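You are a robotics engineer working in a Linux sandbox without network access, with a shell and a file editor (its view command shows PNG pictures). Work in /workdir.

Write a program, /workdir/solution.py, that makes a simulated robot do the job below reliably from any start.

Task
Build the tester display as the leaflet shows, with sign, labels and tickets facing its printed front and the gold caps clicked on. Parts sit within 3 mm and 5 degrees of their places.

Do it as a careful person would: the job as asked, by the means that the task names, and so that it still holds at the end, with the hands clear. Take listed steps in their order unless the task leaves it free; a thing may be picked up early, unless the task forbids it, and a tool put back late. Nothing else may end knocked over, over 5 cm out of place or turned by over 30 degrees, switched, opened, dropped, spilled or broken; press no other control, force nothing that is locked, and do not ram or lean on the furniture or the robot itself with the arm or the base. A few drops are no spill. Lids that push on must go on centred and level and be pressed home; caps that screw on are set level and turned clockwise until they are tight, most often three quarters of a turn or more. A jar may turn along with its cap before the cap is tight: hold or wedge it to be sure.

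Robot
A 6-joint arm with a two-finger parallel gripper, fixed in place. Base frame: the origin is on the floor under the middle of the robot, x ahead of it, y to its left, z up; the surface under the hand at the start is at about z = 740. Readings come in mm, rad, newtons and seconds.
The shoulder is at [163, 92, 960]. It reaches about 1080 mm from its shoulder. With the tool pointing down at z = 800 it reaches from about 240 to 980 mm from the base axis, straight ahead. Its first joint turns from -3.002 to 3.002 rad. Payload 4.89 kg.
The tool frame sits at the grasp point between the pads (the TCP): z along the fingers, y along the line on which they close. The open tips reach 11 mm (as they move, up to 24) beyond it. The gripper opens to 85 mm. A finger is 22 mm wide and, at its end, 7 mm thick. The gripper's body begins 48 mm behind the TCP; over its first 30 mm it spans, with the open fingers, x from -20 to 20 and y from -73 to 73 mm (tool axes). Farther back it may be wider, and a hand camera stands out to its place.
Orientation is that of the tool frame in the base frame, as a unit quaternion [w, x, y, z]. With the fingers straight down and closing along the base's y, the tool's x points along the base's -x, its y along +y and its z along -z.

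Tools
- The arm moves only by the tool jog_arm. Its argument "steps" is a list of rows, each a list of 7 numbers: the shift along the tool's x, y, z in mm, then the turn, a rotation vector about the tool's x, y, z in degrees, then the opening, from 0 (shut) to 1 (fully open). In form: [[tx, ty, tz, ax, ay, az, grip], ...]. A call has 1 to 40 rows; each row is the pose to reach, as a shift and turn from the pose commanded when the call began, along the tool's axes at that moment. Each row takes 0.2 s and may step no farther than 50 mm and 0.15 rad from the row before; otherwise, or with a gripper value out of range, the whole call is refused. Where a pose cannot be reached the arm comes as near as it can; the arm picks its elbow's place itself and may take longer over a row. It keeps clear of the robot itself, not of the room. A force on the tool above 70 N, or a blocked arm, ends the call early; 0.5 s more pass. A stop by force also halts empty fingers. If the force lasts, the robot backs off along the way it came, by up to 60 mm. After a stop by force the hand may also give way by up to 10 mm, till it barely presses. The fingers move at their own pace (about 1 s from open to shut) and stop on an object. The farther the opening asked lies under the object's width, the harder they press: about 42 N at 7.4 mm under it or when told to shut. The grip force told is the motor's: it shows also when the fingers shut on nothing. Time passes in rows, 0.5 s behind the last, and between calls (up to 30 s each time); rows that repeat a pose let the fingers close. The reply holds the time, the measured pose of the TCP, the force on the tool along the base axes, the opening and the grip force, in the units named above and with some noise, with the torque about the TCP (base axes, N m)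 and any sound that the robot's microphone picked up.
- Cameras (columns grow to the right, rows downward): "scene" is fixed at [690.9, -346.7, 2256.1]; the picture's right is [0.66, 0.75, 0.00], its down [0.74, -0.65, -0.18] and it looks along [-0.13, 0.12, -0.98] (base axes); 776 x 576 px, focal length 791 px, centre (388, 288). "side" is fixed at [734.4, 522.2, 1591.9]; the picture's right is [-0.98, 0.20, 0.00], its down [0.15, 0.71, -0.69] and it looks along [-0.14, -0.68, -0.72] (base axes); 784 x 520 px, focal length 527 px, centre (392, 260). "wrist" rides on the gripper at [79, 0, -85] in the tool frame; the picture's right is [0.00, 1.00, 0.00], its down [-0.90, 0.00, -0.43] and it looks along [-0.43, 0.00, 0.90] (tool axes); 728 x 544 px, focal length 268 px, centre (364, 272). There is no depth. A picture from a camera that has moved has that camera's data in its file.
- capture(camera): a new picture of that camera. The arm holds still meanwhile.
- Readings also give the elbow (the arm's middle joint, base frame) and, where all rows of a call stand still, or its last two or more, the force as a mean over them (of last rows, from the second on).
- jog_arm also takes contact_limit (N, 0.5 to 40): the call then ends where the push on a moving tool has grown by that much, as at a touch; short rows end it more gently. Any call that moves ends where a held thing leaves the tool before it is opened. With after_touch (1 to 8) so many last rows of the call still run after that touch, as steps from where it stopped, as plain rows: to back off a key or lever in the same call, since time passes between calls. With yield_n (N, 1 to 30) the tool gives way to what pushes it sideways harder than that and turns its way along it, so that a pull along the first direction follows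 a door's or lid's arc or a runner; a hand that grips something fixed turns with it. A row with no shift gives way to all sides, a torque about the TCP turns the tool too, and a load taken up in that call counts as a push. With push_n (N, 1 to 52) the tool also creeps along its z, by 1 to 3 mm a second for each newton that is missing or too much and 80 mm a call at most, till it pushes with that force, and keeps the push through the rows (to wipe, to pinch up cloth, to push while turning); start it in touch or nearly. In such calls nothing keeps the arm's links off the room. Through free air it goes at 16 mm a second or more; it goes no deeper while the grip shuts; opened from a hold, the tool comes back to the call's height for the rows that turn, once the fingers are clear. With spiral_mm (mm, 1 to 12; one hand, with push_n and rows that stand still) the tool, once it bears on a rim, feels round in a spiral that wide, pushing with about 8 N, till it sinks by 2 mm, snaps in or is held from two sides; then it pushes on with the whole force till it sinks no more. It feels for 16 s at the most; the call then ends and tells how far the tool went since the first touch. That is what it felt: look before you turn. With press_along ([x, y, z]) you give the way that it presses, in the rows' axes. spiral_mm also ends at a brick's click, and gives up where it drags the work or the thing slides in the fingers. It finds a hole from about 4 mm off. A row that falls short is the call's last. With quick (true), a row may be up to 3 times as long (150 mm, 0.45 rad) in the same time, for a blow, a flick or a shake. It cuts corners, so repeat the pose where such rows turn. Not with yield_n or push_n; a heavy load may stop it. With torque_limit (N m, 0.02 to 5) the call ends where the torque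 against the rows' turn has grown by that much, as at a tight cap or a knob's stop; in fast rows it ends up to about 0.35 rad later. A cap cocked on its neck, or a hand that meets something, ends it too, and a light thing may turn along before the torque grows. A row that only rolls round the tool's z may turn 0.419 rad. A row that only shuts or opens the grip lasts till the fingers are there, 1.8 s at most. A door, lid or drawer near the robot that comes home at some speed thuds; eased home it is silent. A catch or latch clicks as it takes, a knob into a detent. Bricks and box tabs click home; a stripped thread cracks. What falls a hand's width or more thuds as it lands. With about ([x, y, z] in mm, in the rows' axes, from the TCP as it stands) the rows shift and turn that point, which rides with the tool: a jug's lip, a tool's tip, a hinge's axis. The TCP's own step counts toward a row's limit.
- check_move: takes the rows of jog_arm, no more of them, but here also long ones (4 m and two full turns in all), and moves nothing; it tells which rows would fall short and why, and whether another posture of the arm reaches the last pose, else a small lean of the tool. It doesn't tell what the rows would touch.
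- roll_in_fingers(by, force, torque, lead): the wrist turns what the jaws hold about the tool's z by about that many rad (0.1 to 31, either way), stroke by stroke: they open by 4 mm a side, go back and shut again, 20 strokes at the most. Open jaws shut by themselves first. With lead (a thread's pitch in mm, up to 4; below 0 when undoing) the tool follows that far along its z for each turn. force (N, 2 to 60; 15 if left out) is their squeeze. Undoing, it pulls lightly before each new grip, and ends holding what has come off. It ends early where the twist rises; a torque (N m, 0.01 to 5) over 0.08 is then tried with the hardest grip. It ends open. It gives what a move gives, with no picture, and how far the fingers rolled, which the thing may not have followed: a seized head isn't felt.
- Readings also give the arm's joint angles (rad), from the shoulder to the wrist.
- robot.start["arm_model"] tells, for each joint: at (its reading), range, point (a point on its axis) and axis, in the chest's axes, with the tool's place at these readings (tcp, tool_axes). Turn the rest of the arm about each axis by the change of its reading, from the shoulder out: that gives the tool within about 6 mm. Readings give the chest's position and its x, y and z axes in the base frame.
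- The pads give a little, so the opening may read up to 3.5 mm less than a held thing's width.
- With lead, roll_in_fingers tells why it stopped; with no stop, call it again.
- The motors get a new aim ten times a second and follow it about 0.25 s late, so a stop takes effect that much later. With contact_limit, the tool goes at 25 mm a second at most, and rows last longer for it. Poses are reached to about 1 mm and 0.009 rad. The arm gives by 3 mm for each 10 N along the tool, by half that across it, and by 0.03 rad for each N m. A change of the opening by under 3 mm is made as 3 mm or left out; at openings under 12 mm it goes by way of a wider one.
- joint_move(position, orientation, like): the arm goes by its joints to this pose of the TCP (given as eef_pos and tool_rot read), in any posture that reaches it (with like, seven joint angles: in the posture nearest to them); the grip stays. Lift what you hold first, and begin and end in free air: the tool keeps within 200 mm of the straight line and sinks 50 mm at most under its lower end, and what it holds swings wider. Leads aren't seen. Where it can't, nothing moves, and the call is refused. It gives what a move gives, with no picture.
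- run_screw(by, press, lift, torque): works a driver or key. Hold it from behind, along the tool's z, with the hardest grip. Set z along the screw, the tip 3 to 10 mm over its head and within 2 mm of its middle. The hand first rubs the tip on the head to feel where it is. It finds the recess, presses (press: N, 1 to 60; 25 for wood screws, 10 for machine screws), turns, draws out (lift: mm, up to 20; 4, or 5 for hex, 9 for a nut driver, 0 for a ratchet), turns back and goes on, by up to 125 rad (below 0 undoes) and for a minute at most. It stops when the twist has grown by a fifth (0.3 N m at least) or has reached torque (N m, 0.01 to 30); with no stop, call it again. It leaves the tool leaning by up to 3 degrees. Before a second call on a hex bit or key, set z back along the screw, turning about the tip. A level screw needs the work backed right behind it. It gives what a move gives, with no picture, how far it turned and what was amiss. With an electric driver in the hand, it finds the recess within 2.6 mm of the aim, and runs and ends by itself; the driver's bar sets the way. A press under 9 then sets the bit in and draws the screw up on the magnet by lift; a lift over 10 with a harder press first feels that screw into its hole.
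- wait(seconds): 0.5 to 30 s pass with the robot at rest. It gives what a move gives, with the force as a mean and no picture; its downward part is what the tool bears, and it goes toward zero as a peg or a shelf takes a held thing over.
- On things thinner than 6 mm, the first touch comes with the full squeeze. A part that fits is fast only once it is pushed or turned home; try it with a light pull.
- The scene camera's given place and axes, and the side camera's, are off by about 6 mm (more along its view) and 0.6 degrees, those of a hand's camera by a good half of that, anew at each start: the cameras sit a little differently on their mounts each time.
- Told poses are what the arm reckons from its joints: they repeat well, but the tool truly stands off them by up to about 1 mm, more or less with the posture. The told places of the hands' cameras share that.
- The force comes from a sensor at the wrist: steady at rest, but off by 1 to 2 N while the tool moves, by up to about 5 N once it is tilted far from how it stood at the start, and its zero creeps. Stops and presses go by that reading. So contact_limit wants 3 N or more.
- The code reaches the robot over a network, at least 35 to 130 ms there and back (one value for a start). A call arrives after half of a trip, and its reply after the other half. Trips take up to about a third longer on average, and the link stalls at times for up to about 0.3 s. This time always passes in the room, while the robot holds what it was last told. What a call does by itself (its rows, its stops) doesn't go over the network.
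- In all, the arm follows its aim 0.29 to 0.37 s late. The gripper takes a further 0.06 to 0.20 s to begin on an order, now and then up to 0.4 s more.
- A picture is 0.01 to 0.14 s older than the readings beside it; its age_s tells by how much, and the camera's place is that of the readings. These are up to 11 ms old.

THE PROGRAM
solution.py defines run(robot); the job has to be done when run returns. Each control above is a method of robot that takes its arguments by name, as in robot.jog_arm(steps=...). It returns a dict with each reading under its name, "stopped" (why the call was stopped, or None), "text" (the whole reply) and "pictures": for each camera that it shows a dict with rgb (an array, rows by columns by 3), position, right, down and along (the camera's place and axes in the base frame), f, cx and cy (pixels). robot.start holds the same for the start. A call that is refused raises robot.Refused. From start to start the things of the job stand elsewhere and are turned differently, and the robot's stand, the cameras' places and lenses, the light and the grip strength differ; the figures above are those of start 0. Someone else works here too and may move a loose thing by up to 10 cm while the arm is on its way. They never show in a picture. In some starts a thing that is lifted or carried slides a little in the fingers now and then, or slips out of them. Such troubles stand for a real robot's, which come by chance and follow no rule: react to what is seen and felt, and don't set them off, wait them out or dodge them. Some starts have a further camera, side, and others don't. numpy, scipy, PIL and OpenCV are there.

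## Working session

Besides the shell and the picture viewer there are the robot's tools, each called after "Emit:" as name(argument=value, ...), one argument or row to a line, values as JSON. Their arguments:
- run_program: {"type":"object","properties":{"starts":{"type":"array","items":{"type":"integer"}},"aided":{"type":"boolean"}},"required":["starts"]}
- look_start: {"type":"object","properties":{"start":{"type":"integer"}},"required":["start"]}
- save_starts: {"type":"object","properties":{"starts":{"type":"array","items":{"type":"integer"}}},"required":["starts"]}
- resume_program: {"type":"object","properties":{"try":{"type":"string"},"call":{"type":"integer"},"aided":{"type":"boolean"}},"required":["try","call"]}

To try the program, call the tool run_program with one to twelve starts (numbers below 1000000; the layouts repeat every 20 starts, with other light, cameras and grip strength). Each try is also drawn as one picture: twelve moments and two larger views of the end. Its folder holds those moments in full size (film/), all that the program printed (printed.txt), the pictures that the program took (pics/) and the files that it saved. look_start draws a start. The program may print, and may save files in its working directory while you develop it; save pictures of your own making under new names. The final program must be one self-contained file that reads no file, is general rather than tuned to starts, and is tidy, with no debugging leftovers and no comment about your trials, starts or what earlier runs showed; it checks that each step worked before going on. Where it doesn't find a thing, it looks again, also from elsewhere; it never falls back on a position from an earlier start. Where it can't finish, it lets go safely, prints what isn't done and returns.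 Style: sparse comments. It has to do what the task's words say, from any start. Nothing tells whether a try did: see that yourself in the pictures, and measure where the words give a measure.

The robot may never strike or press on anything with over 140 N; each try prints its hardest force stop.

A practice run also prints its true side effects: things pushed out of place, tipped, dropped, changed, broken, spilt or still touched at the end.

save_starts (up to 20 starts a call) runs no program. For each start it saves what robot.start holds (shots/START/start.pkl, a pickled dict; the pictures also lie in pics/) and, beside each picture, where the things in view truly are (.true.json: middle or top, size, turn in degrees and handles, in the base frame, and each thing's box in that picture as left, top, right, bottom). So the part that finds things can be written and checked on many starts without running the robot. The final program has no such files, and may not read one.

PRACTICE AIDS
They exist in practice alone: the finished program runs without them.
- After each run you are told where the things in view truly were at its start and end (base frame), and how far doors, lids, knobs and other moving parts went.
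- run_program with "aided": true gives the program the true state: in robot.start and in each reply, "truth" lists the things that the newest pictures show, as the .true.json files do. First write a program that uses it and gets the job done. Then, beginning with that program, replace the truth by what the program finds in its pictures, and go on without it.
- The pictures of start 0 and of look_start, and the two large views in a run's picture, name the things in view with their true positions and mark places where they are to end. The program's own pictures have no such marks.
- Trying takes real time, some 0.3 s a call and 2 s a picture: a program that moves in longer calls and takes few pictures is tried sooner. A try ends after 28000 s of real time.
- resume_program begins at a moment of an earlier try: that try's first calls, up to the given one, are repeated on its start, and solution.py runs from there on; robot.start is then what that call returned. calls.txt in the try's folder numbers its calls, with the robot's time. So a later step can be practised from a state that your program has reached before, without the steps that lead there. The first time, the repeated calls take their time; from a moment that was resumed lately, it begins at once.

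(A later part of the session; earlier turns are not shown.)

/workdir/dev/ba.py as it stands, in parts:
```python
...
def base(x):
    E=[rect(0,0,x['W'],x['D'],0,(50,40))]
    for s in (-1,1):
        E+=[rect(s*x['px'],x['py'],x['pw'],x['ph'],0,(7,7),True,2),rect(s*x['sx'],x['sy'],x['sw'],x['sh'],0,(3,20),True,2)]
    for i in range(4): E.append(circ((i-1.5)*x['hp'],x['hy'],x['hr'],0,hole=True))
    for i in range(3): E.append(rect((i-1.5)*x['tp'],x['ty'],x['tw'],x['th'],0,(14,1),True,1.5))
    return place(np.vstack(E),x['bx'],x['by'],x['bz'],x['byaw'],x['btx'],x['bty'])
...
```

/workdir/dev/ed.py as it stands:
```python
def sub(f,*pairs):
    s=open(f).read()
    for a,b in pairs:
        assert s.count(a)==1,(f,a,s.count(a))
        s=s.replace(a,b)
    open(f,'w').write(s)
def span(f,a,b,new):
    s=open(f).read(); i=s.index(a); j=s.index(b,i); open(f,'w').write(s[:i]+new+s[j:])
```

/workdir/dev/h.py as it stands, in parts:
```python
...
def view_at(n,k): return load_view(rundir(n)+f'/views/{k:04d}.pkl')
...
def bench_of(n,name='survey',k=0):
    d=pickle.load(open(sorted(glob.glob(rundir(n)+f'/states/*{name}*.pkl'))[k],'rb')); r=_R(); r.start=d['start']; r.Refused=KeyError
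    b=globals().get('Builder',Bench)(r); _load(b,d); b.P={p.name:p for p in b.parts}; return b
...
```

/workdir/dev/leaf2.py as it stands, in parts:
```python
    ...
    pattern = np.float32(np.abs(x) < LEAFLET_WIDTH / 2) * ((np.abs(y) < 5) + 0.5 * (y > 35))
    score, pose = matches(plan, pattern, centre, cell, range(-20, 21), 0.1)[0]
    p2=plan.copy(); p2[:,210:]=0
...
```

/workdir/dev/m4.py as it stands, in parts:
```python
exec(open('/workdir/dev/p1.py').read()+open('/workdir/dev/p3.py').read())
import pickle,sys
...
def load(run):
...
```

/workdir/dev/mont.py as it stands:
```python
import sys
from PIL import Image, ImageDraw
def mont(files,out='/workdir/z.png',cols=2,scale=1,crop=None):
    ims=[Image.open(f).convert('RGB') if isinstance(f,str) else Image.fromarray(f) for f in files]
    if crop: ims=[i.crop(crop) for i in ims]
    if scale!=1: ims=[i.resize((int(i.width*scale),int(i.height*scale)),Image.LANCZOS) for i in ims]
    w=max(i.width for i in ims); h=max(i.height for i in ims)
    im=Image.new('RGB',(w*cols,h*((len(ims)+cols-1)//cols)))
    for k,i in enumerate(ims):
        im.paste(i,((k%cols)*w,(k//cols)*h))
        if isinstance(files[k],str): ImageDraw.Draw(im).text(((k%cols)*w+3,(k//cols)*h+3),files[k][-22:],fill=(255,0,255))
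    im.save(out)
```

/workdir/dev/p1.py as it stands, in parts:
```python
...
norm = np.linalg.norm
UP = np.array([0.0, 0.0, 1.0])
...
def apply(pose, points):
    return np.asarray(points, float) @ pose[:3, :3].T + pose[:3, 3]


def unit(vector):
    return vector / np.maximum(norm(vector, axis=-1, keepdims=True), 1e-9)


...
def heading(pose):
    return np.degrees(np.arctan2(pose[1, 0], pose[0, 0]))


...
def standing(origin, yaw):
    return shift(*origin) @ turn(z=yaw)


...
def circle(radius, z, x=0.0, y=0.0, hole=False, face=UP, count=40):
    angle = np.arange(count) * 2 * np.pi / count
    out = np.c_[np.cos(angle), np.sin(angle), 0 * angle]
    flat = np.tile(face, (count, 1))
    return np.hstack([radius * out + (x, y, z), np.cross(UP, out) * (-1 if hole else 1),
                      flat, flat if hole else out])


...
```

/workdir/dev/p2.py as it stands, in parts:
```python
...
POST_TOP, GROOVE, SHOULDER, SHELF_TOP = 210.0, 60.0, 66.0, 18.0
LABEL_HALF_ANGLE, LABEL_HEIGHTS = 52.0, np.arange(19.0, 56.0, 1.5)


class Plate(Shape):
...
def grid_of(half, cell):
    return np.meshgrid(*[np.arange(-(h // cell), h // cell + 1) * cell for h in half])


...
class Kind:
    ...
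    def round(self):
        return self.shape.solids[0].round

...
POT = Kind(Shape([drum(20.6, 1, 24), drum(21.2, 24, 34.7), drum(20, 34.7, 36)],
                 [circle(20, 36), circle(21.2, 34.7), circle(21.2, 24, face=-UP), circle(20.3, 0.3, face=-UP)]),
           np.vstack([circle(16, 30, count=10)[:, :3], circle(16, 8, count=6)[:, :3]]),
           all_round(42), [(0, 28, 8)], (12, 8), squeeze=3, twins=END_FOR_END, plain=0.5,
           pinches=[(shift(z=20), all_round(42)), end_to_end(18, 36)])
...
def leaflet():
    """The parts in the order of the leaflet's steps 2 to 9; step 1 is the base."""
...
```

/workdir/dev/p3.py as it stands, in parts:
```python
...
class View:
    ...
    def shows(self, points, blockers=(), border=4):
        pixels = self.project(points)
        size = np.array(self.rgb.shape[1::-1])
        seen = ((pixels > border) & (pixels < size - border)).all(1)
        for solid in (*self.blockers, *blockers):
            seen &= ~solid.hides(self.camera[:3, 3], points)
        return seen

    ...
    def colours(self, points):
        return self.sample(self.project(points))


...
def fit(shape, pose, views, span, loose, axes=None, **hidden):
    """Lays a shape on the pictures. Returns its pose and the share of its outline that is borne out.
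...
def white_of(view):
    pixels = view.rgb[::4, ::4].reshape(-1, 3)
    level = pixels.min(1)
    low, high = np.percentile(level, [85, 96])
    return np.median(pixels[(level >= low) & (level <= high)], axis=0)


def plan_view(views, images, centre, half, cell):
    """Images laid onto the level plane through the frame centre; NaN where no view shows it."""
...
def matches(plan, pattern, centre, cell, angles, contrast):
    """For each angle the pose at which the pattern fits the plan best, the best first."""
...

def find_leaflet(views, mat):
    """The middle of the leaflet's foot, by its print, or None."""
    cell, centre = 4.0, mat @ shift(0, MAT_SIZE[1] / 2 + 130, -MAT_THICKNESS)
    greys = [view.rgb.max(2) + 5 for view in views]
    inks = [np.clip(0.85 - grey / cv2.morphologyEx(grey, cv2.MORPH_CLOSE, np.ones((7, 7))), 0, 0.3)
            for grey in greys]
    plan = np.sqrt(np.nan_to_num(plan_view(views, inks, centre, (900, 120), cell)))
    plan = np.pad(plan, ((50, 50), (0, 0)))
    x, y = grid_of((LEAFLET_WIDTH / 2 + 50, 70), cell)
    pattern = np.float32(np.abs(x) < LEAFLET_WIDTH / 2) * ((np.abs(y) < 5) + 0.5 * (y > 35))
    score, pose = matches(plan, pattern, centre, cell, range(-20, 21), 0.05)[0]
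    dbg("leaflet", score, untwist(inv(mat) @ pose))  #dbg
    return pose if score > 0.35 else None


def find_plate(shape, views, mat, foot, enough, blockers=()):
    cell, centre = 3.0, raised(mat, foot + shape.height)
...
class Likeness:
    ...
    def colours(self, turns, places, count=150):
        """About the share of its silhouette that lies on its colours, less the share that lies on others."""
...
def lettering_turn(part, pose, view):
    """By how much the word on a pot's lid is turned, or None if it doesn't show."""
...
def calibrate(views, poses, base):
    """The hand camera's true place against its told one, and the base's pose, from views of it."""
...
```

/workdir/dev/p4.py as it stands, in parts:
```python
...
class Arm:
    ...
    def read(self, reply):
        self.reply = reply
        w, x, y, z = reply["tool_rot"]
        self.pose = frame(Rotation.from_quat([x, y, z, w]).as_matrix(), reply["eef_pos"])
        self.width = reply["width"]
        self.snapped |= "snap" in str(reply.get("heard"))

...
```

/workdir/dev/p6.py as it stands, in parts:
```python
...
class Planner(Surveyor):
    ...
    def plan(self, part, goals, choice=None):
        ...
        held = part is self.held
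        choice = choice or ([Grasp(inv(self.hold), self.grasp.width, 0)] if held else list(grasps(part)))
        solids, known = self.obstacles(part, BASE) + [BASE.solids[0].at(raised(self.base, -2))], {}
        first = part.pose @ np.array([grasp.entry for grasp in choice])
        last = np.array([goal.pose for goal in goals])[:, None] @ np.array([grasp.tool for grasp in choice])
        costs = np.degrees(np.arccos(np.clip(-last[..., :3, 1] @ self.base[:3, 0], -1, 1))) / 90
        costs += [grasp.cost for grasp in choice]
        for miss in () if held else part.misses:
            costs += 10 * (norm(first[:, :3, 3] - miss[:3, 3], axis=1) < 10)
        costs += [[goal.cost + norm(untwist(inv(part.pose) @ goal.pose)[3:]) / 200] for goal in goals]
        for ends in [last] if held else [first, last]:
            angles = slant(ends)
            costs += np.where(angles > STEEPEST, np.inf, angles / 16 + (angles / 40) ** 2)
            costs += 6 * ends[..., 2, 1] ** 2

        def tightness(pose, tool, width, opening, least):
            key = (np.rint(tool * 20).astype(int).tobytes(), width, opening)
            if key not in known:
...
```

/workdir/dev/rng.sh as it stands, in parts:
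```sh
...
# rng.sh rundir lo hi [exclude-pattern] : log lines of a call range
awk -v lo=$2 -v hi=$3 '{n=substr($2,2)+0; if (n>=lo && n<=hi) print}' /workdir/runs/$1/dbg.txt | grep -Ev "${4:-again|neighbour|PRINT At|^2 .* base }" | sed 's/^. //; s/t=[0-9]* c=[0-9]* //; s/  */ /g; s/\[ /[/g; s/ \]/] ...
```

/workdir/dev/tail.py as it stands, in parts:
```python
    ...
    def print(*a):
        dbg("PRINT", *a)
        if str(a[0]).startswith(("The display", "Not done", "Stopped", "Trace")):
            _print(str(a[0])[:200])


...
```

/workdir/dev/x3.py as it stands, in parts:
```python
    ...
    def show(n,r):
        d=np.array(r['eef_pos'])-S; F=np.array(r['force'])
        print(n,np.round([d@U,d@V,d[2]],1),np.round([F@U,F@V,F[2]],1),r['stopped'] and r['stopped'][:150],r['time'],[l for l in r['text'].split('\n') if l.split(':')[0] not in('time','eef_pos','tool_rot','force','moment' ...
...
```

```bash
cd /workdir; export OMP_NUM_THREADS=1 OPENBLAS_NUM_THREADS=1; mkdir -p dev/old6; cp dev/p[1-6].py dev/old6/; python3 - <<'E'
exec(open('/workdir/dev/ed.py').read())
sub('dev/p3.py',('''    greys = [view.rgb.max(2) + 5 for view in views]
    inks = [np.clip(0.85 - grey / cv2.morphologyEx(grey, cv2.MORPH_CLOSE, np.ones((7, 7))), 0, 0.3)
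            for grey in greys]
    plan = np.sqrt(np.nan_to_num(plan_view(views, inks, centre, (900, 120), cell)))
''','''    plan = np.sqrt(np.nan_to_num(plan_view(views, map(ink_on_paper, views), centre, (900, 120), cell)))
'''),('range(-20, 21), 0.05)[0]','range(-20, 21), 0.1)[0]'),('return pose if score > 0.35 else None\n\n\ndef find_plate','return pose if score > 0.15 else None\n\n\ndef find_plate'),
('def find_leaflet(views, mat):','''def ink_on_paper(view):
    grey, ground = view.rgb.max(2) + 5, cv2.blur(view.rgb, (9, 9))
    colourless = cv2.dilate(np.ptp(view.rgb, axis=2), np.ones((3, 3))) < 0.15 * ground.max(2)
    light = cv2.erode(ground.min(2), np.ones((5, 5))) > 0.42 * white_of(view).mean()
    return colourless * light * np.clip(0.85 - grey / cv2.morphologyEx(grey, cv2.MORPH_CLOSE, np.ones((7, 7))), 0, 0.3)


def find_leaflet(views, mat):'''))
sub('dev/p6.py',('''            costs += 10 * (norm(first[:, :3, 3] - miss[:3, 3], axis=1) < 10)
''','''            tips, camera = norm((first - miss)[:, :3] @ [[0, 79], [0, 0], [0, -85], [1, 1]], axis=1).T
            costs += 8 * (tips < 10) + np.clip(12 - camera / 10, 0, 8)
'''))
E
sed -n '/^def label_turn/,/^def calibrate/p' dev/p3.py; for s in 200 203 208 209; do echo == $s; awk '/plan green pot/{f=1} /plan blue pot/{f=0} f' runs/022_start$s/dbg.txt | grep -E "lettering|facing|SEEN|PRINT" | sed 's/^. //; s/t=[0-9]* c=[0-9]* //; s/  */ /g' | cut -c1-110 | head -24; done
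```

```text
def label_turn(pose, views, blockers=()):
    """By how much a tester's label is turned off the front of pose."""
    angles = np.arange(-180.0, 180.0)
    out = np.c_[np.sin(np.radians(angles)), -np.cos(np.radians(angles)), 0 * angles]
    points = apply(pose, 15 * out[:, None] + LABEL_HEIGHTS[:, None] * UP)
    evidence, looked, rise = np.zeros((3, 360))
    for view in views:
        sight = apply(inv(pose), view.camera[:3, 3]) - 15 * out - 37 * UP
        square = (unit(sight) * out).sum(1)
        seen = view.shows(points.reshape(-1, 3), blockers).reshape(360, -1)
        good = (square > np.maximum(0.1, 0.35 * norm(unit(sight)[:, :2], axis=1))) & (seen.sum(1) >= 6)
        if good.any():
            rgb = view.colours(points)
            pale = rgb.min(2) / np.maximum(rgb.max(2), 1)
            level = np.nanpercentile(np.where(seen, pale, np.nan)[good], 65, axis=1)
            evidence[good] += np.clip((level - 0.68) / 0.15, -1, 1)
            looked += good
            slope = gaussian_filter1d(pale, 1.5, axis=0, order=1, mode="wrap")
            rise += good * (slope * seen).mean(1) * square / norm(sight, axis=1)
    window = np.abs(wrap(angles[:, None] - angles)) < LABEL_HALF_ANGLE
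    rough = np.argmax(window @ (evidence - 0.02 * gaussian_filter1d(np.float64(looked > 0), 30, mode="wrap")))
    if (window[rough] & (evidence > 0)).sum() < 15:
        return angles[rough] if evidence[np.abs(angles) < 35].sum() < -15 else 0.0
    near = angles[rough] + np.arange(-14, 14.1, 0.25)
    left, right = (np.interp(near + s * LABEL_HALF_ANGLE, angles, rise, period=360) for s in (-1, 1))
    return wrap(near[gaussian_filter1d(left - right, 6).argmax()])


def lettering_turn(part, pose, view):
    """By how much the word on a pot's lid is turned, or None if it doesn't show."""
    x, y = grid_of((18, 18), 0.3)
    points = apply(pose, np.stack([x, y, 0 * x + part.kind.shape.height], -1))
    inside = np.hypot(x, y) < 17
    if not view.shows(points[inside]).all():
        return None
    rgb = view.colours(points)
    pale = cv2.GaussianBlur(rgb.min(2) / (rgb.max(2) + 5), (0, 0), 0.8)
    pale = cv2.morphologyEx(pale, cv2.MORPH_TOPHAT, np.ones((19, 19)))[inside]
    ground, peak = np.percentile(pale, [50, 99])
    if peak - ground < 0.08:
        return None
    ink = (pale - ground) / (peak - ground) - 0.3
    where, ink = np.c_[x[inside], y[inside]][ink > 0], ink[ink > 0]
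    spread = np.cov(where.T, aweights=ink)
    rough = np.degrees(np.arctan2(2 * spread[0, 1], spread[0, 0] - spread[1, 1]) / 2)

    def rows(angle):
        heights = where @ (-np.sin(np.radians(angle)), np.cos(np.radians(angle)))
        return np.histogram(heights, 240, (-12, 12), weights=ink)[0]

    angle = max(rough + np.arange(-12, 12, 0.5), key=lambda a: norm(gaussian_filter1d(rows(a), 4, order=1)))
    slope = gaussian_filter1d(rows(angle), 4, order=1)
    low, high = slope.argmax(), slope.argmin()
    above, below = rows(angle)[high + 9:high + 35].sum(), rows(angle)[max(0, low - 35):max(0, low - 9)].sum()
    dbg("lettering", rough, angle, above, below, peak - ground, level=2)  #dbg
    # The green pot's word has a descender, the other two have ascenders.
    return wrap(angle + 180 * ((above > below) == (part.colour == "green")))


def calibrate(views, poses, base):
== 200
#337 lettering -12.56 -14.06 19.78 0.16 0.24
#337 facing 165.94
#340 lettering 1.94 -1.06 2.80 25.82 0.20
#340 facing -1.06
#348 lettering -0.38 0.62 3.05 34.14 0.24
#348 in hand facing 0.62
#357 UNSEEN green pot 0.51
#363 lettering 0.92 -3.58 2.71 37.30 0.20
#363 SEEN green pot [ 0.16 -0.79 0.06 0.21 0.02 -3.58] 0.63 3
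#363 PRINT The green pot doesn't face the front.
#367 lettering 5.51 5.01 0.80 24.06 0.23
#367 facing 5.01
#376 lettering -1.37 -1.87 0.63 30.87 0.23
#376 in hand facing -1.87
#384 UNSEEN green pot 0.54
#390 lettering 0.71 0.71 4.01 47.47 0.19
#390 SEEN green pot [-0.1 0.04 0.35 0.06 0.02 0.71] 0.66 3
== 203
#370 lettering 7.66 6.16 0.33 42.86 0.24
#370 facing 6.16
#378 lettering 1.78 1.28 0.86 23.44 0.22
#378 in hand facing 1.28
#386 UNSEEN green pot 0.54
#392 lettering 1.36 -1.64 2.75 37.51 0.19
#392 SEEN green pot [-0.09 -0.05 -0.09 0.23 -0.02 -1.64] 0.64 3
#602 lettering 9.99 6.49 2.24 39.59 0.19
#602 facing 6.49
#611 lettering 1.44 1.44 0.31 77.86 0.24
#611 in hand facing 1.44
#621 lettering -0.50 -2.50 2.96 39.70 0.20
#621 SEEN green pot [-0.72 -0.51 0.65 -0.01 -0.05 -2.5 ] 0.59 1
#623 SEEN brown pot [ 0.85 0.8 -1.17 -0.49 0.15 172.62] 0.74 1
#629 lettering 4.15 9.15 0.00 53.34 0.31
#629 SEEN brown pot [ 0. 0.2 -0.08 -0.05 -0.33 1.78] 0.65 3
#632 PRINT The display is built.
== 208
#333 PRINT At the green pot: the green pot isn't where it was.
#357 lettering -65.49 -64.49 0.52 41.33 0.18
#361 lettering -0.16 -0.16 2.37 42.17 0.20
#361 facing -0.16
#374 lettering -1.20 -1.20 0.61 30.55 0.20
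#374 in hand facing -1.20
#385 UNSEEN green pot 0.54
#391 lettering -3.48 -4.48 4.56 27.86 0.18
#391 SEEN green pot [-0.11 -0.53 -0.07 0.22 -0.06 -4.48] 0.67 3
#391 PRINT The green pot doesn't face the front.
#395 lettering 7.02 6.02 0.79 33.83 0.22
#395 facing 6.02
#402 lettering 0.07 -0.43 1.77 34.93 0.20
#402 in hand facing -0.43
#410 lettering -0.64 -2.14 0.96 35.25 0.22
#410 SEEN green pot [-0.46 -0.12 0.67 0.13 0.08 -2.14] 0.59 1
== 209
#421 PRINT At the green pot: the green pot isn't where it was.
#445 lettering -87.79 -90.29 2.48 42.82 0.15
#481 lettering 0.01 -3.49 6.98 12.61 0.15
#481 facing -3.49
#491 lettering 3.74 3.74 0.64 16.75 0.23
#491 in hand facing 3.74
#499 UNSEEN green pot 0.53
#505 lettering 1.42 -1.58 11.29 27.04 0.17
#505 SEEN green pot [-0.12 0.13 0.06 0.14 0.12 -1.58] 0.61 3
#746 lettering -4.45 -6.45 1.33 101.49 0.18
#746 facing -6.45
#756 lettering -1.07 -2.57 4.95 19.97 0.17
#756 in hand facing -2.57
#766 UNSEEN green pot 0.54
#772 lettering 0.14 -0.36 2.77 27.73 0.16
#772 SEEN green pot [-0.36 0.29 -0.33 0.17 -0.19 -0.36] 0.61 3
#774 UNSEEN brown pot 0.00
#780 lettering 1.42 6.92 0.00 58.70 0.29
#780 SEEN brown pot [ 0.67 0.21 -0.24 -0.14 -0.17 1.17] 0.69 3
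#783 PRINT The display is built.
```

```bash
cd /workdir; cat dev/lids.py; cat dev/tail.py | head -90; ls runs | tr '\n' ' '; du -sh runs
```

```text
exec(open('dev/h.py').read())
D=[]
for d in sorted(glob.glob('/workdir/runs/015_*')):
    run='15/'+d.split('start')[1]; b=bench_of(run,'before_left_post')
    for v in views_of(run):
        v.camera=v.told@b.error
        for t in pickle.load(open(d+f'/truth/{v.n:04d}.pkl','rb')):
            if 'pot' in t['name'] and t['tilt']<1 and t['centre'][2]<790:
                pose=standing(np.array(t['centre'])-18*UP,t['yaw']); p=b.P[t['name'].split()[0]+' pot']
                dist=norm(v.camera[:3,3]-pose[:3,3])
                if dist<330 and v.shows(apply(pose,circle(18,36)[:,:3]),b.things(p) if v.n<40 else []).all() and unit(v.camera[:3,3]-pose[:3,3])[2]>.6:
                    pose=fit(POT.shape,pose,[v],[0]*6,(2,2,0,0,0,0))[0]
                    D.append((p.colour,run,v.n,round(dist),pose,v))
print(len(D))


# ---- debugging trailer
import os as _os, pickle as _pickle, time as _time, traceback as _tb
np.set_printoptions(precision=2, suppress=True, linewidth=220)
_S = {"calls": 0, "time": 0.0, "views": [], "file": None}


def _fmt(a):
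    if isinstance(a, (float, np.floating)):
        return f"{a:.2f}"
    if isinstance(a, (list, tuple)):
        return "[" + " ".join(_fmt(x) for x in a) + "]"
    return str(a)


def dbg(*a, level=1):
    if _S["file"] is None:
        _S["file"] = open("dbg.txt", "a")
    _S["file"].write(f"{level} #{_S['calls']} t={_S['time']:.0f} c={_time.process_time():.0f} " + " ".join(_fmt(x) for x in a) + "\n")
    _S["file"].flush()


_print = print
if __name__ != "__main__":
    def print(*a):
        dbg("PRINT", *a)
        if str(a[0]).startswith(("The display", "Not done", "Stopped", "Trace")):
            _print(str(a[0])[:200])


def dbg_view(view):
    _os.makedirs("views", exist_ok=True)
    d = dict(view.__dict__)
    d["rgb"] = np.clip(view.rgb, 0, 255).astype(np.uint8)
    d["blockers"] = [(s.half, s.round, s.pose) for s in view.blockers]
    _pickle.dump(d, open(f"views/{_S['calls']:04d}.pkl", "wb"))


_PF = ("pose", "home", "misses", "last_seen", "doubted", "done", "clicked", "flaw")


def _dump(b):
    return dict(leaflet=b.leaflet, mat=b.mat, base=b.base, error=b.error, surveyed=b.surveyed, upset=b.upset,
                balance=b.balance, mounts=b.mounts, held=b.held and b.held.name, hold=b.hold,
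                grasp=b.grasp and (b.grasp.tool, b.grasp.width, b.grasp.opening),
                parts={p.name: {k: getattr(p, k) for k in _PF} for p in b.parts}, aim=b.arm.aim, opening=b.arm.opening,
                start={k: v for k, v in _S["start"].items() if k != "pictures"}, calls=_S["calls"])


def _load(b, d):
    b.mat, b.base, b.error, b.balance, b.mounts, b.hold = (d[k] for k in ("mat", "base", "error", "balance", "mounts", "hold"))
    b.surveyed, b.upset = d.get("surveyed", True), d.get("upset", False)
    b.leaflet = d.get("leaflet")
    b.grasp = d.get("grasp") and Grasp(*(*d["grasp"], 40)[:3])
    racks = [p[:3, 3] for h, r, p in d.get("racks", [])]
    b.parts = [p for p in b.parts if p.name in d["parts"]]
    for p in b.parts:
        v = d["parts"][p.name]
            p.__dict__.update(v)
        else:
            p.pose, p.done = v
            p.clicked = p.done and p.kind is CAP
            old = [q for h, r, q in d["racks"] if p.kind.rack and np.allclose(2 * h, p.kind.rack)]
            if old:
                q = old[[o.name for o in b.parts if o.kind is p.kind].index(p.name)]
                p.home = standing((*q[:2, 3], b.mat[2, 3] + RACK_FLOOR), heading(q))
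        if p.name == d["held"]:
            b.held = p
    b.arm.aim, b.arm.opening, b.extra = d["aim"], d["opening"], d.get("extra")


def dbg_state(b, name, **extra):
    _os.makedirs("states", exist_ok=True)
    _pickle.dump(dict(_dump(b), extra=extra), open(f"states/{_S['calls']:04d}_{name.replace(' ', '_')}.pkl", "wb"))


class _Spy:
    def __init__(self, robot):
        self._r, self.start, self.Refused = robot, robot.start, robot.Refused

    def __getattr__(self, name):
        def call(**k):
            _S["calls"] += 1
            if _S["calls"] - _S["first"] == MAX_CALLS:
                raise RuntimeError("too many calls")
            b, todo = _S.get("builder"), _S.get("inject", [])
            hit = [t for t in todo if b and b.held and t[0] == b.held.name]
            if hit and name == "jog_arm" and len(k["steps"]) >= 8 and any(f.name == "travel" for f in _tb.extract_stack()):
002_start9 003_start0 004_start0 005_start0 006_start0 007_start0 008_start0 009_start0 009_start4 009_start6 010_start0 011_start0 012_start0 013_start6 014_start1 014_start12 014_start3 014_start6 015_start0 015_start1 015_start2 015_start3 015_start4 015_start5 015_start7 015_start8 016_start7 017_start10 017_start11 017_start13 017_start14 017_start15 017_start16 017_start17 017_start18 017_start21 017_start22 017_start28 017_start9 018_start0 018_start14 018_start18 018_start21 018_start28 018_start7 019_start1 019_start2 019_start3 019_start4 019_start5 019_start6 020_start107 020_start110 020_start112 020_start113 020_start115 020_start119 021_start120 021_start124 021_start128 021_start129 021_start131 021_start136 021_start137 021_start138 022_start200 022_start201 022_start202 022_start203 022_start204 022_start205 022_start206 022_start207 022_start208 022_start209 022_start210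 022_start211 20G	runs
```

```bash
cd /workdir; export OMP_NUM_THREADS=1 OPENBLAS_NUM_THREADS=1; df -h /workdir | tail -1; cat > dev/lids2.py <<'E'
exec(open('dev/h.py').read())
D=[]
for d in sorted(glob.glob('/workdir/runs/01[78]_*')+glob.glob('/workdir/runs/02[01]_*')):
    run=d.split('/')[-1].split('_')[0]+'/'+d.split('start')[1]
    try: b=bench_of(run,'before_left_post')
    except Exception as e: continue
    for f in sorted(glob.glob(d+'/truth/*.pkl')):
        n=int(os.path.basename(f)[:4])
        if not os.path.exists(d+f'/views/{n:04d}.pkl'): continue
        T=[t for t in pickle.load(open(f,'rb')) if 'pot' in t['name'] and t['tilt']<1]
        if not T: continue
        v=view_at(run,n); v.camera=v.told@b.error
        for t in T:
            pose=standing(np.array(t['centre'])-18*UP,t['yaw']); p=b.P[t['name'].split()[0]+' pot']
            top=apply(pose,36*UP); dist=norm(v.camera[:3,3]-top)
            if dist<220 and v.shows(apply(pose,circle(18,36)[:,:3])).all() and unit(v.camera[:3,3]-top)[2]>.55:
                pose,share=fit(POT.shape,pose,[v],(2,2,0,0,0,0),(2,2,0,0,0,0))
                if share<0.5: continue
                x, y = grid_of((18, 18), 0.3)
                rgb=v.colours(apply(pose, np.stack([x, y, 0 * x + 36], -1)))
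                D.append(dict(c=p.colour,run=run,n=n,dist=dist,up=unit(v.camera[:3,3]-top)[2],rgb=rgb,old=lettering_turn(p,pose,v),z=t['centre'][2]))
pickle.dump(D,open('/tmp/lids.pkl','wb')); print(len(D))
for c in ('green','blue','brown'):
    for lo,hi in ((0,125),(125,160),(160,220)):
        e=np.array([d['old'] for d in D if d['c']==c and lo<d['dist']<=hi and d['old'] is not None])
        if len(e): print(c,lo,len(e),'flips',(abs(e)>90).sum(),'mean',e[abs(e)<20].mean().round(2),'sd',e[abs(e)<20].std().round(2),'>4:',(abs(e)>4).sum())
E
time python3 dev/lids2.py
```

```text
/dev/vda        252G   22G   60G  27% /
920
green 0 11 flips 1 mean -0.26 sd 0.66 >4: 1
green 125 116 flips 0 mean -0.54 sd 0.64 >4: 0
green 160 199 flips 17 mean -0.67 sd 1.44 >4: 25
blue 0 8 flips 0 mean 0.0 sd 0.64 >4: 0
blue 125 158 flips 0 mean -0.02 sd 0.45 >4: 0
blue 160 121 flips 0 mean 0.02 sd 0.4 >4: 0
brown 0 25 flips 0 mean -0.05 sd 0.5 >4: 0
brown 125 126 flips 0 mean 0.15 sd 0.43 >4: 0
brown 160 147 flips 0 mean 0.28 sd 0.47 >4: 0
real	1m8.736s
user	0m41.735s
sys	0m2.859s
```

```bash
cd /workdir; export OMP_NUM_THREADS=1 OPENBLAS_NUM_THREADS=1; cat > dev/lids3.py <<'E'
exec(open('dev/h.py').read())
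D=pickle.load(open('/tmp/lids.pkl','rb'))
def ink(rgb):
    pale=rgb.min(2)/(rgb.max(2)+5); return cv2.morphologyEx(cv2.GaussianBlur(pale,(0,0),0.8),cv2.MORPH_TOPHAT,np.ones((19,19)))
rows=[]
for c in ('green','blue','brown'):
    S=[d for d in D if d['c']==c and d['dist']<160]
    m=np.mean([ink(d['rgb']) for d in S],0); g=np.mean([d['rgb'] for d in S],0)
    bad=sorted([d for d in D if d['c']==c and d['old'] is not None],key=lambda d:-abs(d['old']))[:40:8]
    print([(d['run'],d['n'],round(d['dist']),round(d['up'],2),round(d['old'])) for d in bad])
    rows.append(np.hstack([g[::-1],np.dstack([m/m.max()*255]*3)[::-1]]+[d['rgb'][::-1] for d in bad]))
ex=[]
for r,n in (('22/200',363),('22/200',367),('22/208',391),('22/208',395),('22/209',481),('22/209',491),('22/209',505)):
    b=bench_of(r,'before_blue_pot'); v=view_at(r,n); v.camera=v.told@b.error; p=b.P['green pot']
    pose=p.pose if n not in (481,491) else None
    if pose is None: ex.append(np.zeros((121,121,3))); continue
    x, y = grid_of((18, 18), 0.3)
    ex.append(v.colours(apply(b.base@p.place, np.stack([x, y, 0 * x + 36], -1)))[::-1])
rows.append(np.hstack(ex))
cv2.imwrite('/tmp/a.png',cv2.resize(np.clip(np.vstack(rows),0,255).astype(np.uint8)[...,::-1],None,fx=1.5,fy=1.5))
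E
python3 dev/lids3.py
```

```text
[('017/10', 319, 124, np.float64(0.65), 180), ('020/113', 819, 208, np.float64(0.57), -170), ('018/7', 1100, 184, np.float64(0.77), -168), ('018/7', 1089, 198, np.float64(0.57), 5), ('018/7', 366, 144, np.float64(0.75), -3)]
[('018/7', 421, 154, np.float64(0.67), -2), ('018/21', 1375, 158, np.float64(0.68), 1), ('021/138', 834, 128, np.float64(0.8), 1), ('021/136', 751, 196, np.float64(0.59), -1), ('018/21', 759, 157, np.float64(0.69), 1)]
[('018/7', 1062, 196, np.float64(0.61), 2), ('018/7', 621, 194, np.float64(0.61), 1), ('020/113', 827, 166, np.float64(0.72), 1), ('018/21', 1370, 125, np.float64(0.65), -1), ('017/15', 250, 217, np.float64(0.72), 1)]
```

View /tmp/a.png

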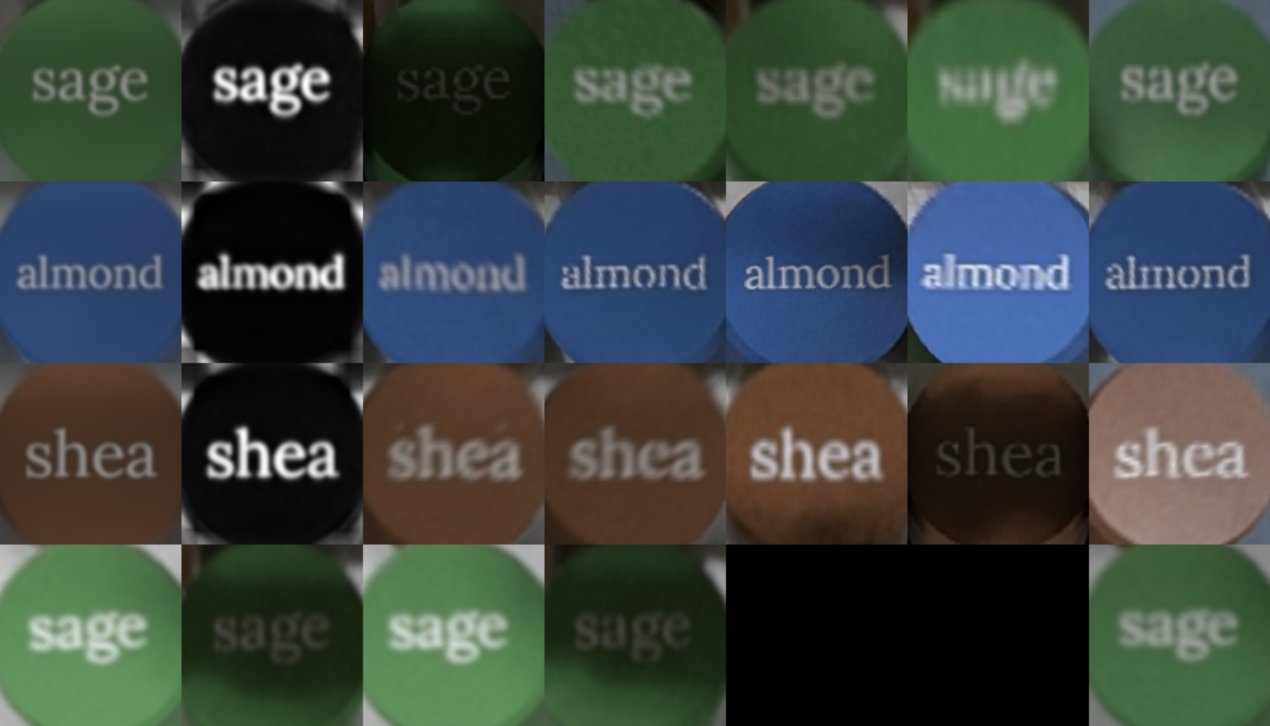

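```bash
cd /workdir; export OMP_NUM_THREADS=1 OPENBLAS_NUM_THREADS=1; cat > dev/lids4.py <<'E'
exec(open('dev/h.py').read())
print(cv2.__version__)
D=pickle.load(open('/tmp/lids.pkl','rb'))
x, y = grid_of((18, 18), 0.3); inside=np.hypot(x,y)<17.5
def ink(rgb):
    pale=rgb.min(2)/(rgb.max(2)+5); return inside*cv2.morphologyEx(cv2.GaussianBlur(pale,(0,0),0.8),cv2.MORPH_TOPHAT,np.ones((19,19)))
rows=[]
for c,w in (('green','sage'),('blue','almond'),('brown','shea')):
    S=[d for d in D if d['c']==c and d['dist']<160]
    m=np.float32(np.mean([ink(d['rgb']) for d in S],0))
    k=m>0.35*m.max(); print(w,x[k].min(),x[k].max(),y[k].min(),y[k].max())
    row=[m/m.max()]
    for font in (cv2.FONT_HERSHEY_COMPLEX,cv2.FONT_HERSHEY_TRIPLEX,cv2.FONT_HERSHEY_DUPLEX):
        im=cv2.putText(np.zeros((200,600),np.uint8),w,(20,130),font,4,255,9)
        a,b_,cw,ch=cv2.boundingRect(im); im=im[b_:b_+ch,a:a+cw][::-1]
        best=max(((cv2.matchTemplate(m,t:=cv2.GaussianBlur(np.pad(cv2.resize(np.float32(im),(W,H),interpolation=cv2.INTER_AREA),4),(0,0),1.2),cv2.TM_CCOEFF_NORMED).max(),W,H,t) for W in range(70,110) for H in range(18,40)),key=lambda f:f[0])
        print('  ',font,best[:3]); t=best[3]; o=np.zeros((121,121)); o[40:40+t.shape[0],:t.shape[1]]=t/t.max(); row.append(o)
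    rows.append(np.hstack(row)[::-1])
cv2.imwrite('/tmp/a.png',cv2.resize(np.clip(np.vstack(rows)*255,0,255).astype(np.uint8),None,fx=2,fy=2))
E
python3 dev/lids4.py
```

```text
4.12.0
sage -11.7 11.4 -5.1 5.3999999999999995
   3 (np.float32(0.8994357), 76, 32)
   4 (np.float32(0.9040222), 76, 32)
   2 (np.float32(0.8031248), 76, 33)
almond -14.7 14.399999999999999 -3.3 3.5999999999999996
   3 (np.float32(0.8756107), 97, 21)
   4 (np.float32(0.8694589), 97, 22)
   2 (np.float32(0.87291837), 97, 23)
shea -12.9 13.2 -5.1 5.3999999999999995
   3 (np.float32(0.92864704), 87, 34)
   4 (np.float32(0.9361064), 87, 35)
   2 (np.float32(0.8669276), 86, 35)
```

View /tmp/a.png

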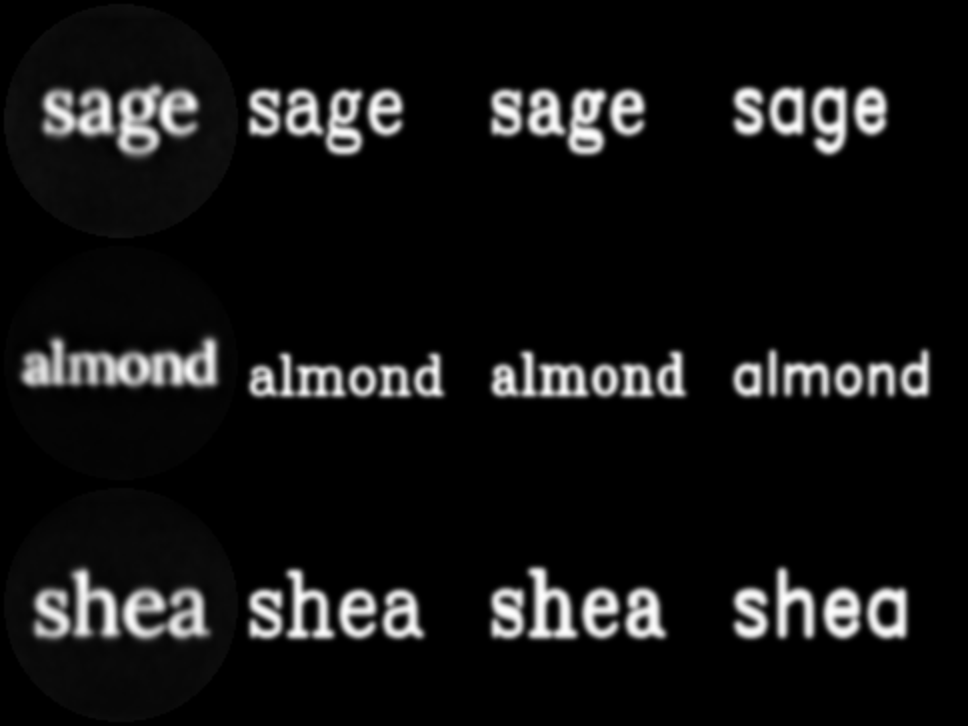

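```bash
cd /workdir; export OMP_NUM_THREADS=1 OPENBLAS_NUM_THREADS=1; python3 - <<'E'
exec(open('/workdir/dev/ed.py').read())
span('dev/p3.py','def lettering_turn(part, pose, view):','def calibrate(','''def drawn(word, width, height, cell):
    image = cv2.putText(np.zeros((200, 600), np.uint8), word, (20, 130), cv2.FONT_HERSHEY_TRIPLEX, 4, 255, 9)
    left, top, columns, rows = cv2.boundingRect(image)
    image = np.float32(image[top:top + rows, left:left + columns][::-1])
    image = cv2.resize(image, (round(width / cell), round(height / cell)), interpolation=cv2.INTER_AREA)
    return cv2.GaussianBlur(np.pad(image, 6), (0, 0), 1.5)


def lettering_turn(part, pose, view):
    """By how much the word on a pot's lid is turned, or None if it doesn't show."""
    cell = 0.3
    x, y = grid_of((19, 19), cell)
    points = apply(pose, np.stack([x, y, 0 * x + part.kind.shape.height], -1))
    inside = np.hypot(x, y) < 17
    if not view.shows(points[inside]).all():
        return None
    rgb = view.colours(points)
    pale = cv2.GaussianBlur(rgb.min(2) / (rgb.max(2) + 5), (0, 0), 0.8)
    ink = inside * cv2.morphologyEx(pale, cv2.MORPH_TOPHAT, np.ones((19, 19)))
    word, angle = drawn(*LID_WORDS[part.colour], cell), 0.0
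    for angles in (np.arange(0, 360, 4), np.arange(-4, 4.1, 0.25)):
        score, match = matches(ink, word, np.eye(4), cell, angle + angles, 0.01)[0]
        angle = heading(match)
    dbg("lettering", angle, score, level=2)  #dbg
    return angle if score > 0.6 else None


''')
sub('dev/p2.py',('LABEL_HALF_ANGLE, LABEL_HEIGHTS = 52.0, np.arange(19.0, 56.0, 1.5)\n','''LABEL_HALF_ANGLE, LABEL_HEIGHTS = 52.0, np.arange(19.0, 56.0, 1.5)
LID_WORDS = {"green": ("sage", 22.8, 9.6), "blue": ("almond", 29.1, 6.6), "brown": ("shea", 26.1, 10.5)}
'''))
E
cat > dev/lids5.py <<'E'
exec(open('dev/h.py').read())
D=pickle.load(open('/tmp/lids.pkl','rb'))
P={p.name:p for p in leaflet()}
class V:
    def __init__(s,rgb): s.rgb=rgb
    def shows(s,p): return np.ones(len(p),bool)
    def colours(s,p): return np.pad(s.rgb,((3,3),(3,3),(0,0)),mode='edge')
last=[0,0]
def dbg(n,a,s,level): last[:]=a,s
for blur in (0,1.6):
  for c in ('green','blue','brown'):
    for lo,hi in ((0,160),(160,220)):
        R=[]
        for d in [d for d in D if d['c']==c and lo<d['dist']<=hi][::2]:
            rgb=cv2.GaussianBlur(d['rgb'],(0,0),blur*d['dist']/150) if blur else d['rgb']
            lettering_turn(P[c+' pot'],np.eye(4),V(rgb)); R.append(last[:])
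        e,s=np.array(R).T; g=abs(e)<20
        print(blur,c,lo,len(e),'flips',s[~g].round(2),'mean',e[g].mean().round(2),'sd',e[g].std().round(2),'max',abs(e[g]).max(),'scores',np.percentile(s,[0,5,50]).round(2))
E
time python3 dev/lids5.py
```

```text
0 green 0 64 flips [] mean 0.67 sd 0.44 max 1.5000000000000002 scores [0.83 0.86 0.89]
0 green 160 104 flips [] mean 0.33 sd 0.83 max 4.25 scores [0.61 0.71 0.87]
0 blue 0 83 flips [] mean -0.1 sd 0.36 max 1.0 scores [0.83 0.85 0.89]
0 blue 160 61 flips [] mean 0.03 sd 0.3 max 0.7500000000000001 scores [0.8  0.81 0.87]
0 brown 0 76 flips [] mean 0.33 sd 0.43 max 1.0 scores [0.86 0.88 0.91]
0 brown 160 74 flips [] mean 0.43 sd 0.33 max 1.25 scores [0.81 0.87 0.92]
1.6 green 0 64 flips [] mean 0.38 sd 0.5 max 1.5000000000000002 scores [0.81 0.83 0.88]
1.6 green 160 104 flips [] mean -0.29 sd 0.95 max 4.7500000000000195 scores [0.59 0.63 0.8 ]
1.6 blue 0 83 flips [] mean -0.01 sd 0.31 max 1.0 scores [0.8  0.82 0.86]
1.6 blue 160 61 flips [] mean 0.1 sd 0.29 max 0.7500000000000001 scores [0.77 0.78 0.83]
1.6 brown 0 76 flips [] mean 0.35 sd 0.35 max 1.0 scores [0.8  0.86 0.91]
1.6 brown 160 74 flips [] mean 0.63 sd 0.37 max 1.5000000000000002 scores [0.71 0.77 0.86]
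real	1m0.055s
user	0m57.808s
sys	0m0.197s
```

```bash
cd /workdir; sed -i 's/return angle if score > 0.6 else None/return angle if score > 0.7 else None/' dev/p3.py; sed -n 46,140p dev/p3.py; cat > dev/margins.py <<'E'
import re,sys,glob,collections,numpy as np
pat=sys.argv[1]
T=collections.defaultdict(list)
for d in sorted(glob.glob(f'/workdir/runs/{pat}*')):
    s=d.split('start')[1]; cur=None
    for l in open(d+'/dbg.txt'):
        w=l.split()[4:]; t=' '.join(w)
        if not w: continue
        kind=lambda n:n.split()[-1]
        m=re.match(r'plan (.*) width',t)
        if m: cur=kind(m[1])
        if w[0]=='hover': T['hover',cur].append((float(w[-1]),s))
        m=re.match(r'located (.*?) (\[.*\]|None) (\S+)$',t)
        if m: T['located',kind(m[1])].append((float(m[3]),s))
        m=re.match(r'again (.*) (\S+)$',t)
        if m: T['again',kind(m[1])].append((float(m[2]),s))
        m=re.match(r'SEEN (.*?) \[.*\] (\S+) (\d)$',t)
        if m and int(m[3])>1: T['seen',kind(m[1])].append((float(m[2]),s))
        m=re.match(r'in hand \[.*?\] \[(.*)\] \S+$',t)
        if m: T['hand',cur].append((max(map(float,m[1].split())),s))
        m=re.match(r'base \[.*\] (\S+)$',t)
        if m: T['base',''].append((float(m[1]),s))
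for k in sorted(T):
    v=sorted(T[k]); print(*k,len(v),'med',np.median([a for a,_ in v]).round(2),' '.join(f'{a:.2f}({s})' for a,s in v[:4]))
E
python3 dev/margins.py 022
```

```text
class Trace:
    """The picture's edges that lie across a shape's outline, within reach pixels of it."""
    STEP = 0.25

    def __init__(self, view, shape, pose, reach, blockers=(), floor=-np.inf):
        points, tangents = shape.outline(apply(inv(pose), view.camera[:3, 3]))
        world = apply(pose, points)
        pixels = view.project(world)
        along = view.project(apply(pose, points + 0.1 * tangents)) - pixels
        depth = norm(world - view.camera[:3, 3], axis=1)
        keep = view.shows(world, blockers) & (world[:, 2] > floor)
        keep &= norm(along, axis=1) * depth / view.focal > 0.015
        self.view, self.points, self.pixels = view, points[keep], pixels[keep]
        along = unit(along[keep])
        self.normals = np.c_[along[:, 1], -along[:, 0]]
        self.offsets = np.arange(-np.ceil(reach) - 2, np.ceil(reach) + 2.01, self.STEP)
        self.peaks = self.where = np.zeros((0, len(self.offsets)))
        if not keep.any():
            return
        across = self.pixels[:, None] + self.offsets[:, None] * self.normals[:, None]
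        profile = sum(view.sample(across + k * along[:, None]) for k in (-1, 0, 1)) / 3
        slope = gaussian_filter1d(profile, 0.6 / self.STEP, axis=1, order=1) / self.STEP
        slope = slope.mean(2) if shape.bright else np.sqrt((slope ** 2).mean(2))
        before, after = np.roll(slope, 1, 1), np.roll(slope, -1, 1)
        level = np.maximum(slope - 1.5, 0)
        self.peaks = np.where((slope > before) & (slope >= after), level / (level + 3), 0)
        bend = np.minimum(before - 2 * slope + after, -1e-6)
        self.where = self.offsets + self.STEP * np.clip((before - after) / (2 * bend), -1, 1)

    def jacobian(self, pose, axes):
        """Pixels across each edge for one mm or degree of each of the six motions about axes."""
        moved = [axes @ twist(0.05 * e) @ inv(axes) @ pose for e in np.eye(6)]
        return np.stack([((self.view.project(apply(m, self.points)) - self.pixels)
                          * self.normals).sum(1) / 0.05 for m in moved], 1)

    def nearest(self, reach):
        """Offset and strength of the likeliest edge for each sample."""
        score = self.peaks * np.exp(-(self.offsets / reach) ** 2) * (np.abs(self.offsets) < 1.5 * reach)
        rows, best = np.arange(len(score)), score.argmax(1)
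        return self.where[rows, best], self.peaks[rows, best] * (score[rows, best] > 0)


def vote(shape, pose, views, span, axes, **hidden):
    """The motion within span that lays most of the outline on edges."""
    span = np.array(span, float)
    rates = [Trace(view, shape, pose, 0, **hidden).jacobian(pose, axes) for view in views]
    if not sum(map(len, rates)):
        return np.zeros(6)
    typical = np.percentile(np.abs(np.vstack(rates)), 85, axis=0)
    cell = max(0.7, (np.prod((2 * span * typical + 1)[span > 0]) / 12000) ** (1 / (span > 0).sum()))
    steps = [np.linspace(-s, s, 2 * int(np.ceil(s * t / cell)) + 1) for s, t in zip(span, typical)]
    grid = np.array(list(itertools.product(*steps)), np.float32)
    score = np.zeros(len(grid))
    for view, rate in zip(views, rates):
        if len(rate):
            trace = Trace(view, shape, pose, min(90, (np.abs(rate) @ span).max()), **hidden)
            spread = gaussian_filter1d(trace.peaks, cell / Trace.STEP, axis=1).astype(np.float32)
            for row in range(0, len(rate), 1 + len(rate) // 400):
                index = (grid @ rate[row] - trace.offsets[0]) / Trace.STEP + 0.5
                score += spread[row].take(index.astype(int), mode="clip")
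    score *= 1 - 0.03 * norm(grid / np.maximum(span, 1e-6), axis=1)
    return grid[score.argmax()].astype(float)


def fit(shape, pose, views, span, loose, axes=None, **hidden):
    """Lays a shape on the pictures. Returns its pose and the share of its outline that is borne out.

    span is how far to search and loose how far to trust each of the six motions about axes.
    """
    own = axes is None
    axes = pose if own else axes
    start, span, loose = pose, np.array(span, float), np.array(loose, float)
    motion = vote(shape, pose, views, span, axes, **hidden) if span.any() else np.zeros(6)
    stiffness = 1 / np.maximum(loose, 1e-4) ** 2
    share = 0.0
    for reach in (2.5, 2.0, 1.5, 1.2, 1.2):
        here = axes @ twist(motion)
        pose = here @ inv(axes) @ start
        traces = [Trace(view, shape, pose, 1.5 * reach, **hidden) for view in views]
        traces = [trace for trace in traces if len(trace.points)]
        if sum(len(trace.points) for trace in traces) < 12:
            return pose, 0.0
        rate = np.vstack([trace.jacobian(pose, here) for trace in traces])
        offset, strength = np.hstack([trace.nearest(reach) for trace in traces])
        step = np.zeros(6)
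        for _ in range(4):
            miss = offset - rate @ step
            weight = strength ** 2 / (1 + (3 * miss / reach) ** 2)
            step = np.linalg.solve(rate.T * weight @ rate + np.diag(stiffness),
                                   rate.T * weight @ offset - stiffness * motion)
        motion = untwist(twist(motion) @ twist(step))
        share = np.mean((np.abs(offset - rate @ step) < 0.8) & (strength > 0.25))
    return axes @ twist(motion) @ inv(axes) @ start, share


again cap 3 med 0.87 0.85(205) 0.87(205) 0.87(205)
again cup 16 med 0.59 0.50(209) 0.51(209) 0.51(209) 0.54(200)
again pot 39 med 0.81 0.69(203) 0.70(209) 0.71(203) 0.72(208)
again shelf 4 med 1.0 0.87(203) 1.00(201) 1.00(205) 1.00(205)
again sign 1 med 0.73 0.73(205)
again support 8 med 0.94 0.79(203) 0.85(203) 0.91(201) 0.92(201)
again tester 24 med 0.93 0.81(209) 0.85(203) 0.86(203) 0.86(209)
again ticket 51 med 0.81 0.68(203) 0.69(203) 0.70(200) 0.70(203)
base  297 med 0.96 0.82(203) 0.82(209) 0.83(208) 0.83(209)
hand cap 27 med 0.68 0.15(205) 0.17(205) 0.43(209) 0.45(209)
hand cup 11 med 0.38 0.29(203) 0.33(201) 0.36(208) 0.36(210)
hand post 26 med 0.76 0.54(203) 0.61(200) 0.62(210) 0.66(202)
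hand pot 39 med 0.61 0.44(209) 0.50(203) 0.51(203) 0.51(207)
hand shelf 13 med 0.87 0.64(202) 0.64(205) 0.85(200) 0.85(208)
hand sign 12 med 0.8 0.57(210) 0.68(205) 0.71(209) 0.76(201)
hand support 25 med 0.72 0.50(209) 0.60(208) 0.62(203) 0.62(207)
hand tester 48 med 0.78 0.37(203) 0.58(209) 0.61(209) 0.65(203)
hand ticket 33 med 0.78 0.32(207) 0.35(207) 0.40(203) 0.43(203)
hover cap 27 med 0.86 0.16(203) 0.35(201) 0.68(200) 0.68(208)
hover cup 12 med 0.7 0.48(209) 0.53(201) 0.55(203) 0.57(208)
hover post 25 med 0.92 0.83(203) 0.84(209) 0.88(203) 0.88(208)
hover pot 62 med 0.76 0.09(209) 0.16(208) 0.52(209) 0.55(208)
hover shelf 12 med 0.98 0.97(200) 0.97(211) 0.98(201) 0.98(203)
hover sign 12 med 0.82 0.70(200) 0.70(209) 0.78(208) 0.80(203)
hover support 24 med 0.82 0.66(203) 0.71(208) 0.72(209) 0.75(208)
hover tester 52 med 0.91 0.57(209) 0.61(209) 0.77(203) 0.79(200)
hover ticket 33 med 0.93 0.79(208) 0.87(201) 0.87(208) 0.88(201)
located cap 27 med 0.83 0.66(203) 0.68(203) 0.71(209) 0.74(203)
located cup 17 med 0.71 0.48(209) 0.48(209) 0.50(209) 0.51(209)
located post 25 med 0.89 0.57(205) 0.77(203) 0.77(203) 0.78(200)
located pot 38 med 0.83 0.66(203) 0.72(209) 0.73(209) 0.73(210)
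located shelf 12 med 1.0 0.92(203) 0.96(209) 0.98(208) 0.99(200)
located sign 12 med 0.76 0.59(203) 0.62(209) 0.64(200) 0.64(208)
located support 24 med 0.9 0.80(203) 0.81(203) 0.83(209) 0.84(208)
located tester 49 med 0.91 0.78(203) 0.81(209) 0.81(209) 0.82(203)
located ticket 36 med 0.88 0.69(209) 0.69(209) 0.70(209) 0.73(203)
seen cap 33 med 0.76 0.63(203) 0.66(203) 0.66(208) 0.66(209)
seen cup 18 med 0.69 0.52(209) 0.55(208) 0.56(209) 0.57(203)
seen post 34 med 0.91 0.82(209) 0.83(209) 0.83(209) 0.84(209)
seen pot 64 med 0.69 0.54(209) 0.57(209) 0.58(203) 0.59(203)
seen shelf 16 med 0.89 0.83(203) 0.86(209) 0.87(203) 0.87(208)
seen sign 28 med 0.78 0.58(203) 0.60(203) 0.60(209) 0.61(209)
seen support 32 med 0.81 0.58(203) 0.69(208) 0.69(210) 0.70(202)
seen tester 64 med 0.86 0.73(203) 0.75(208) 0.75(209) 0.76(203)
seen ticket 48 med 0.88 0.54(211) 0.63(209) 0.64(208) 0.64(209)
```

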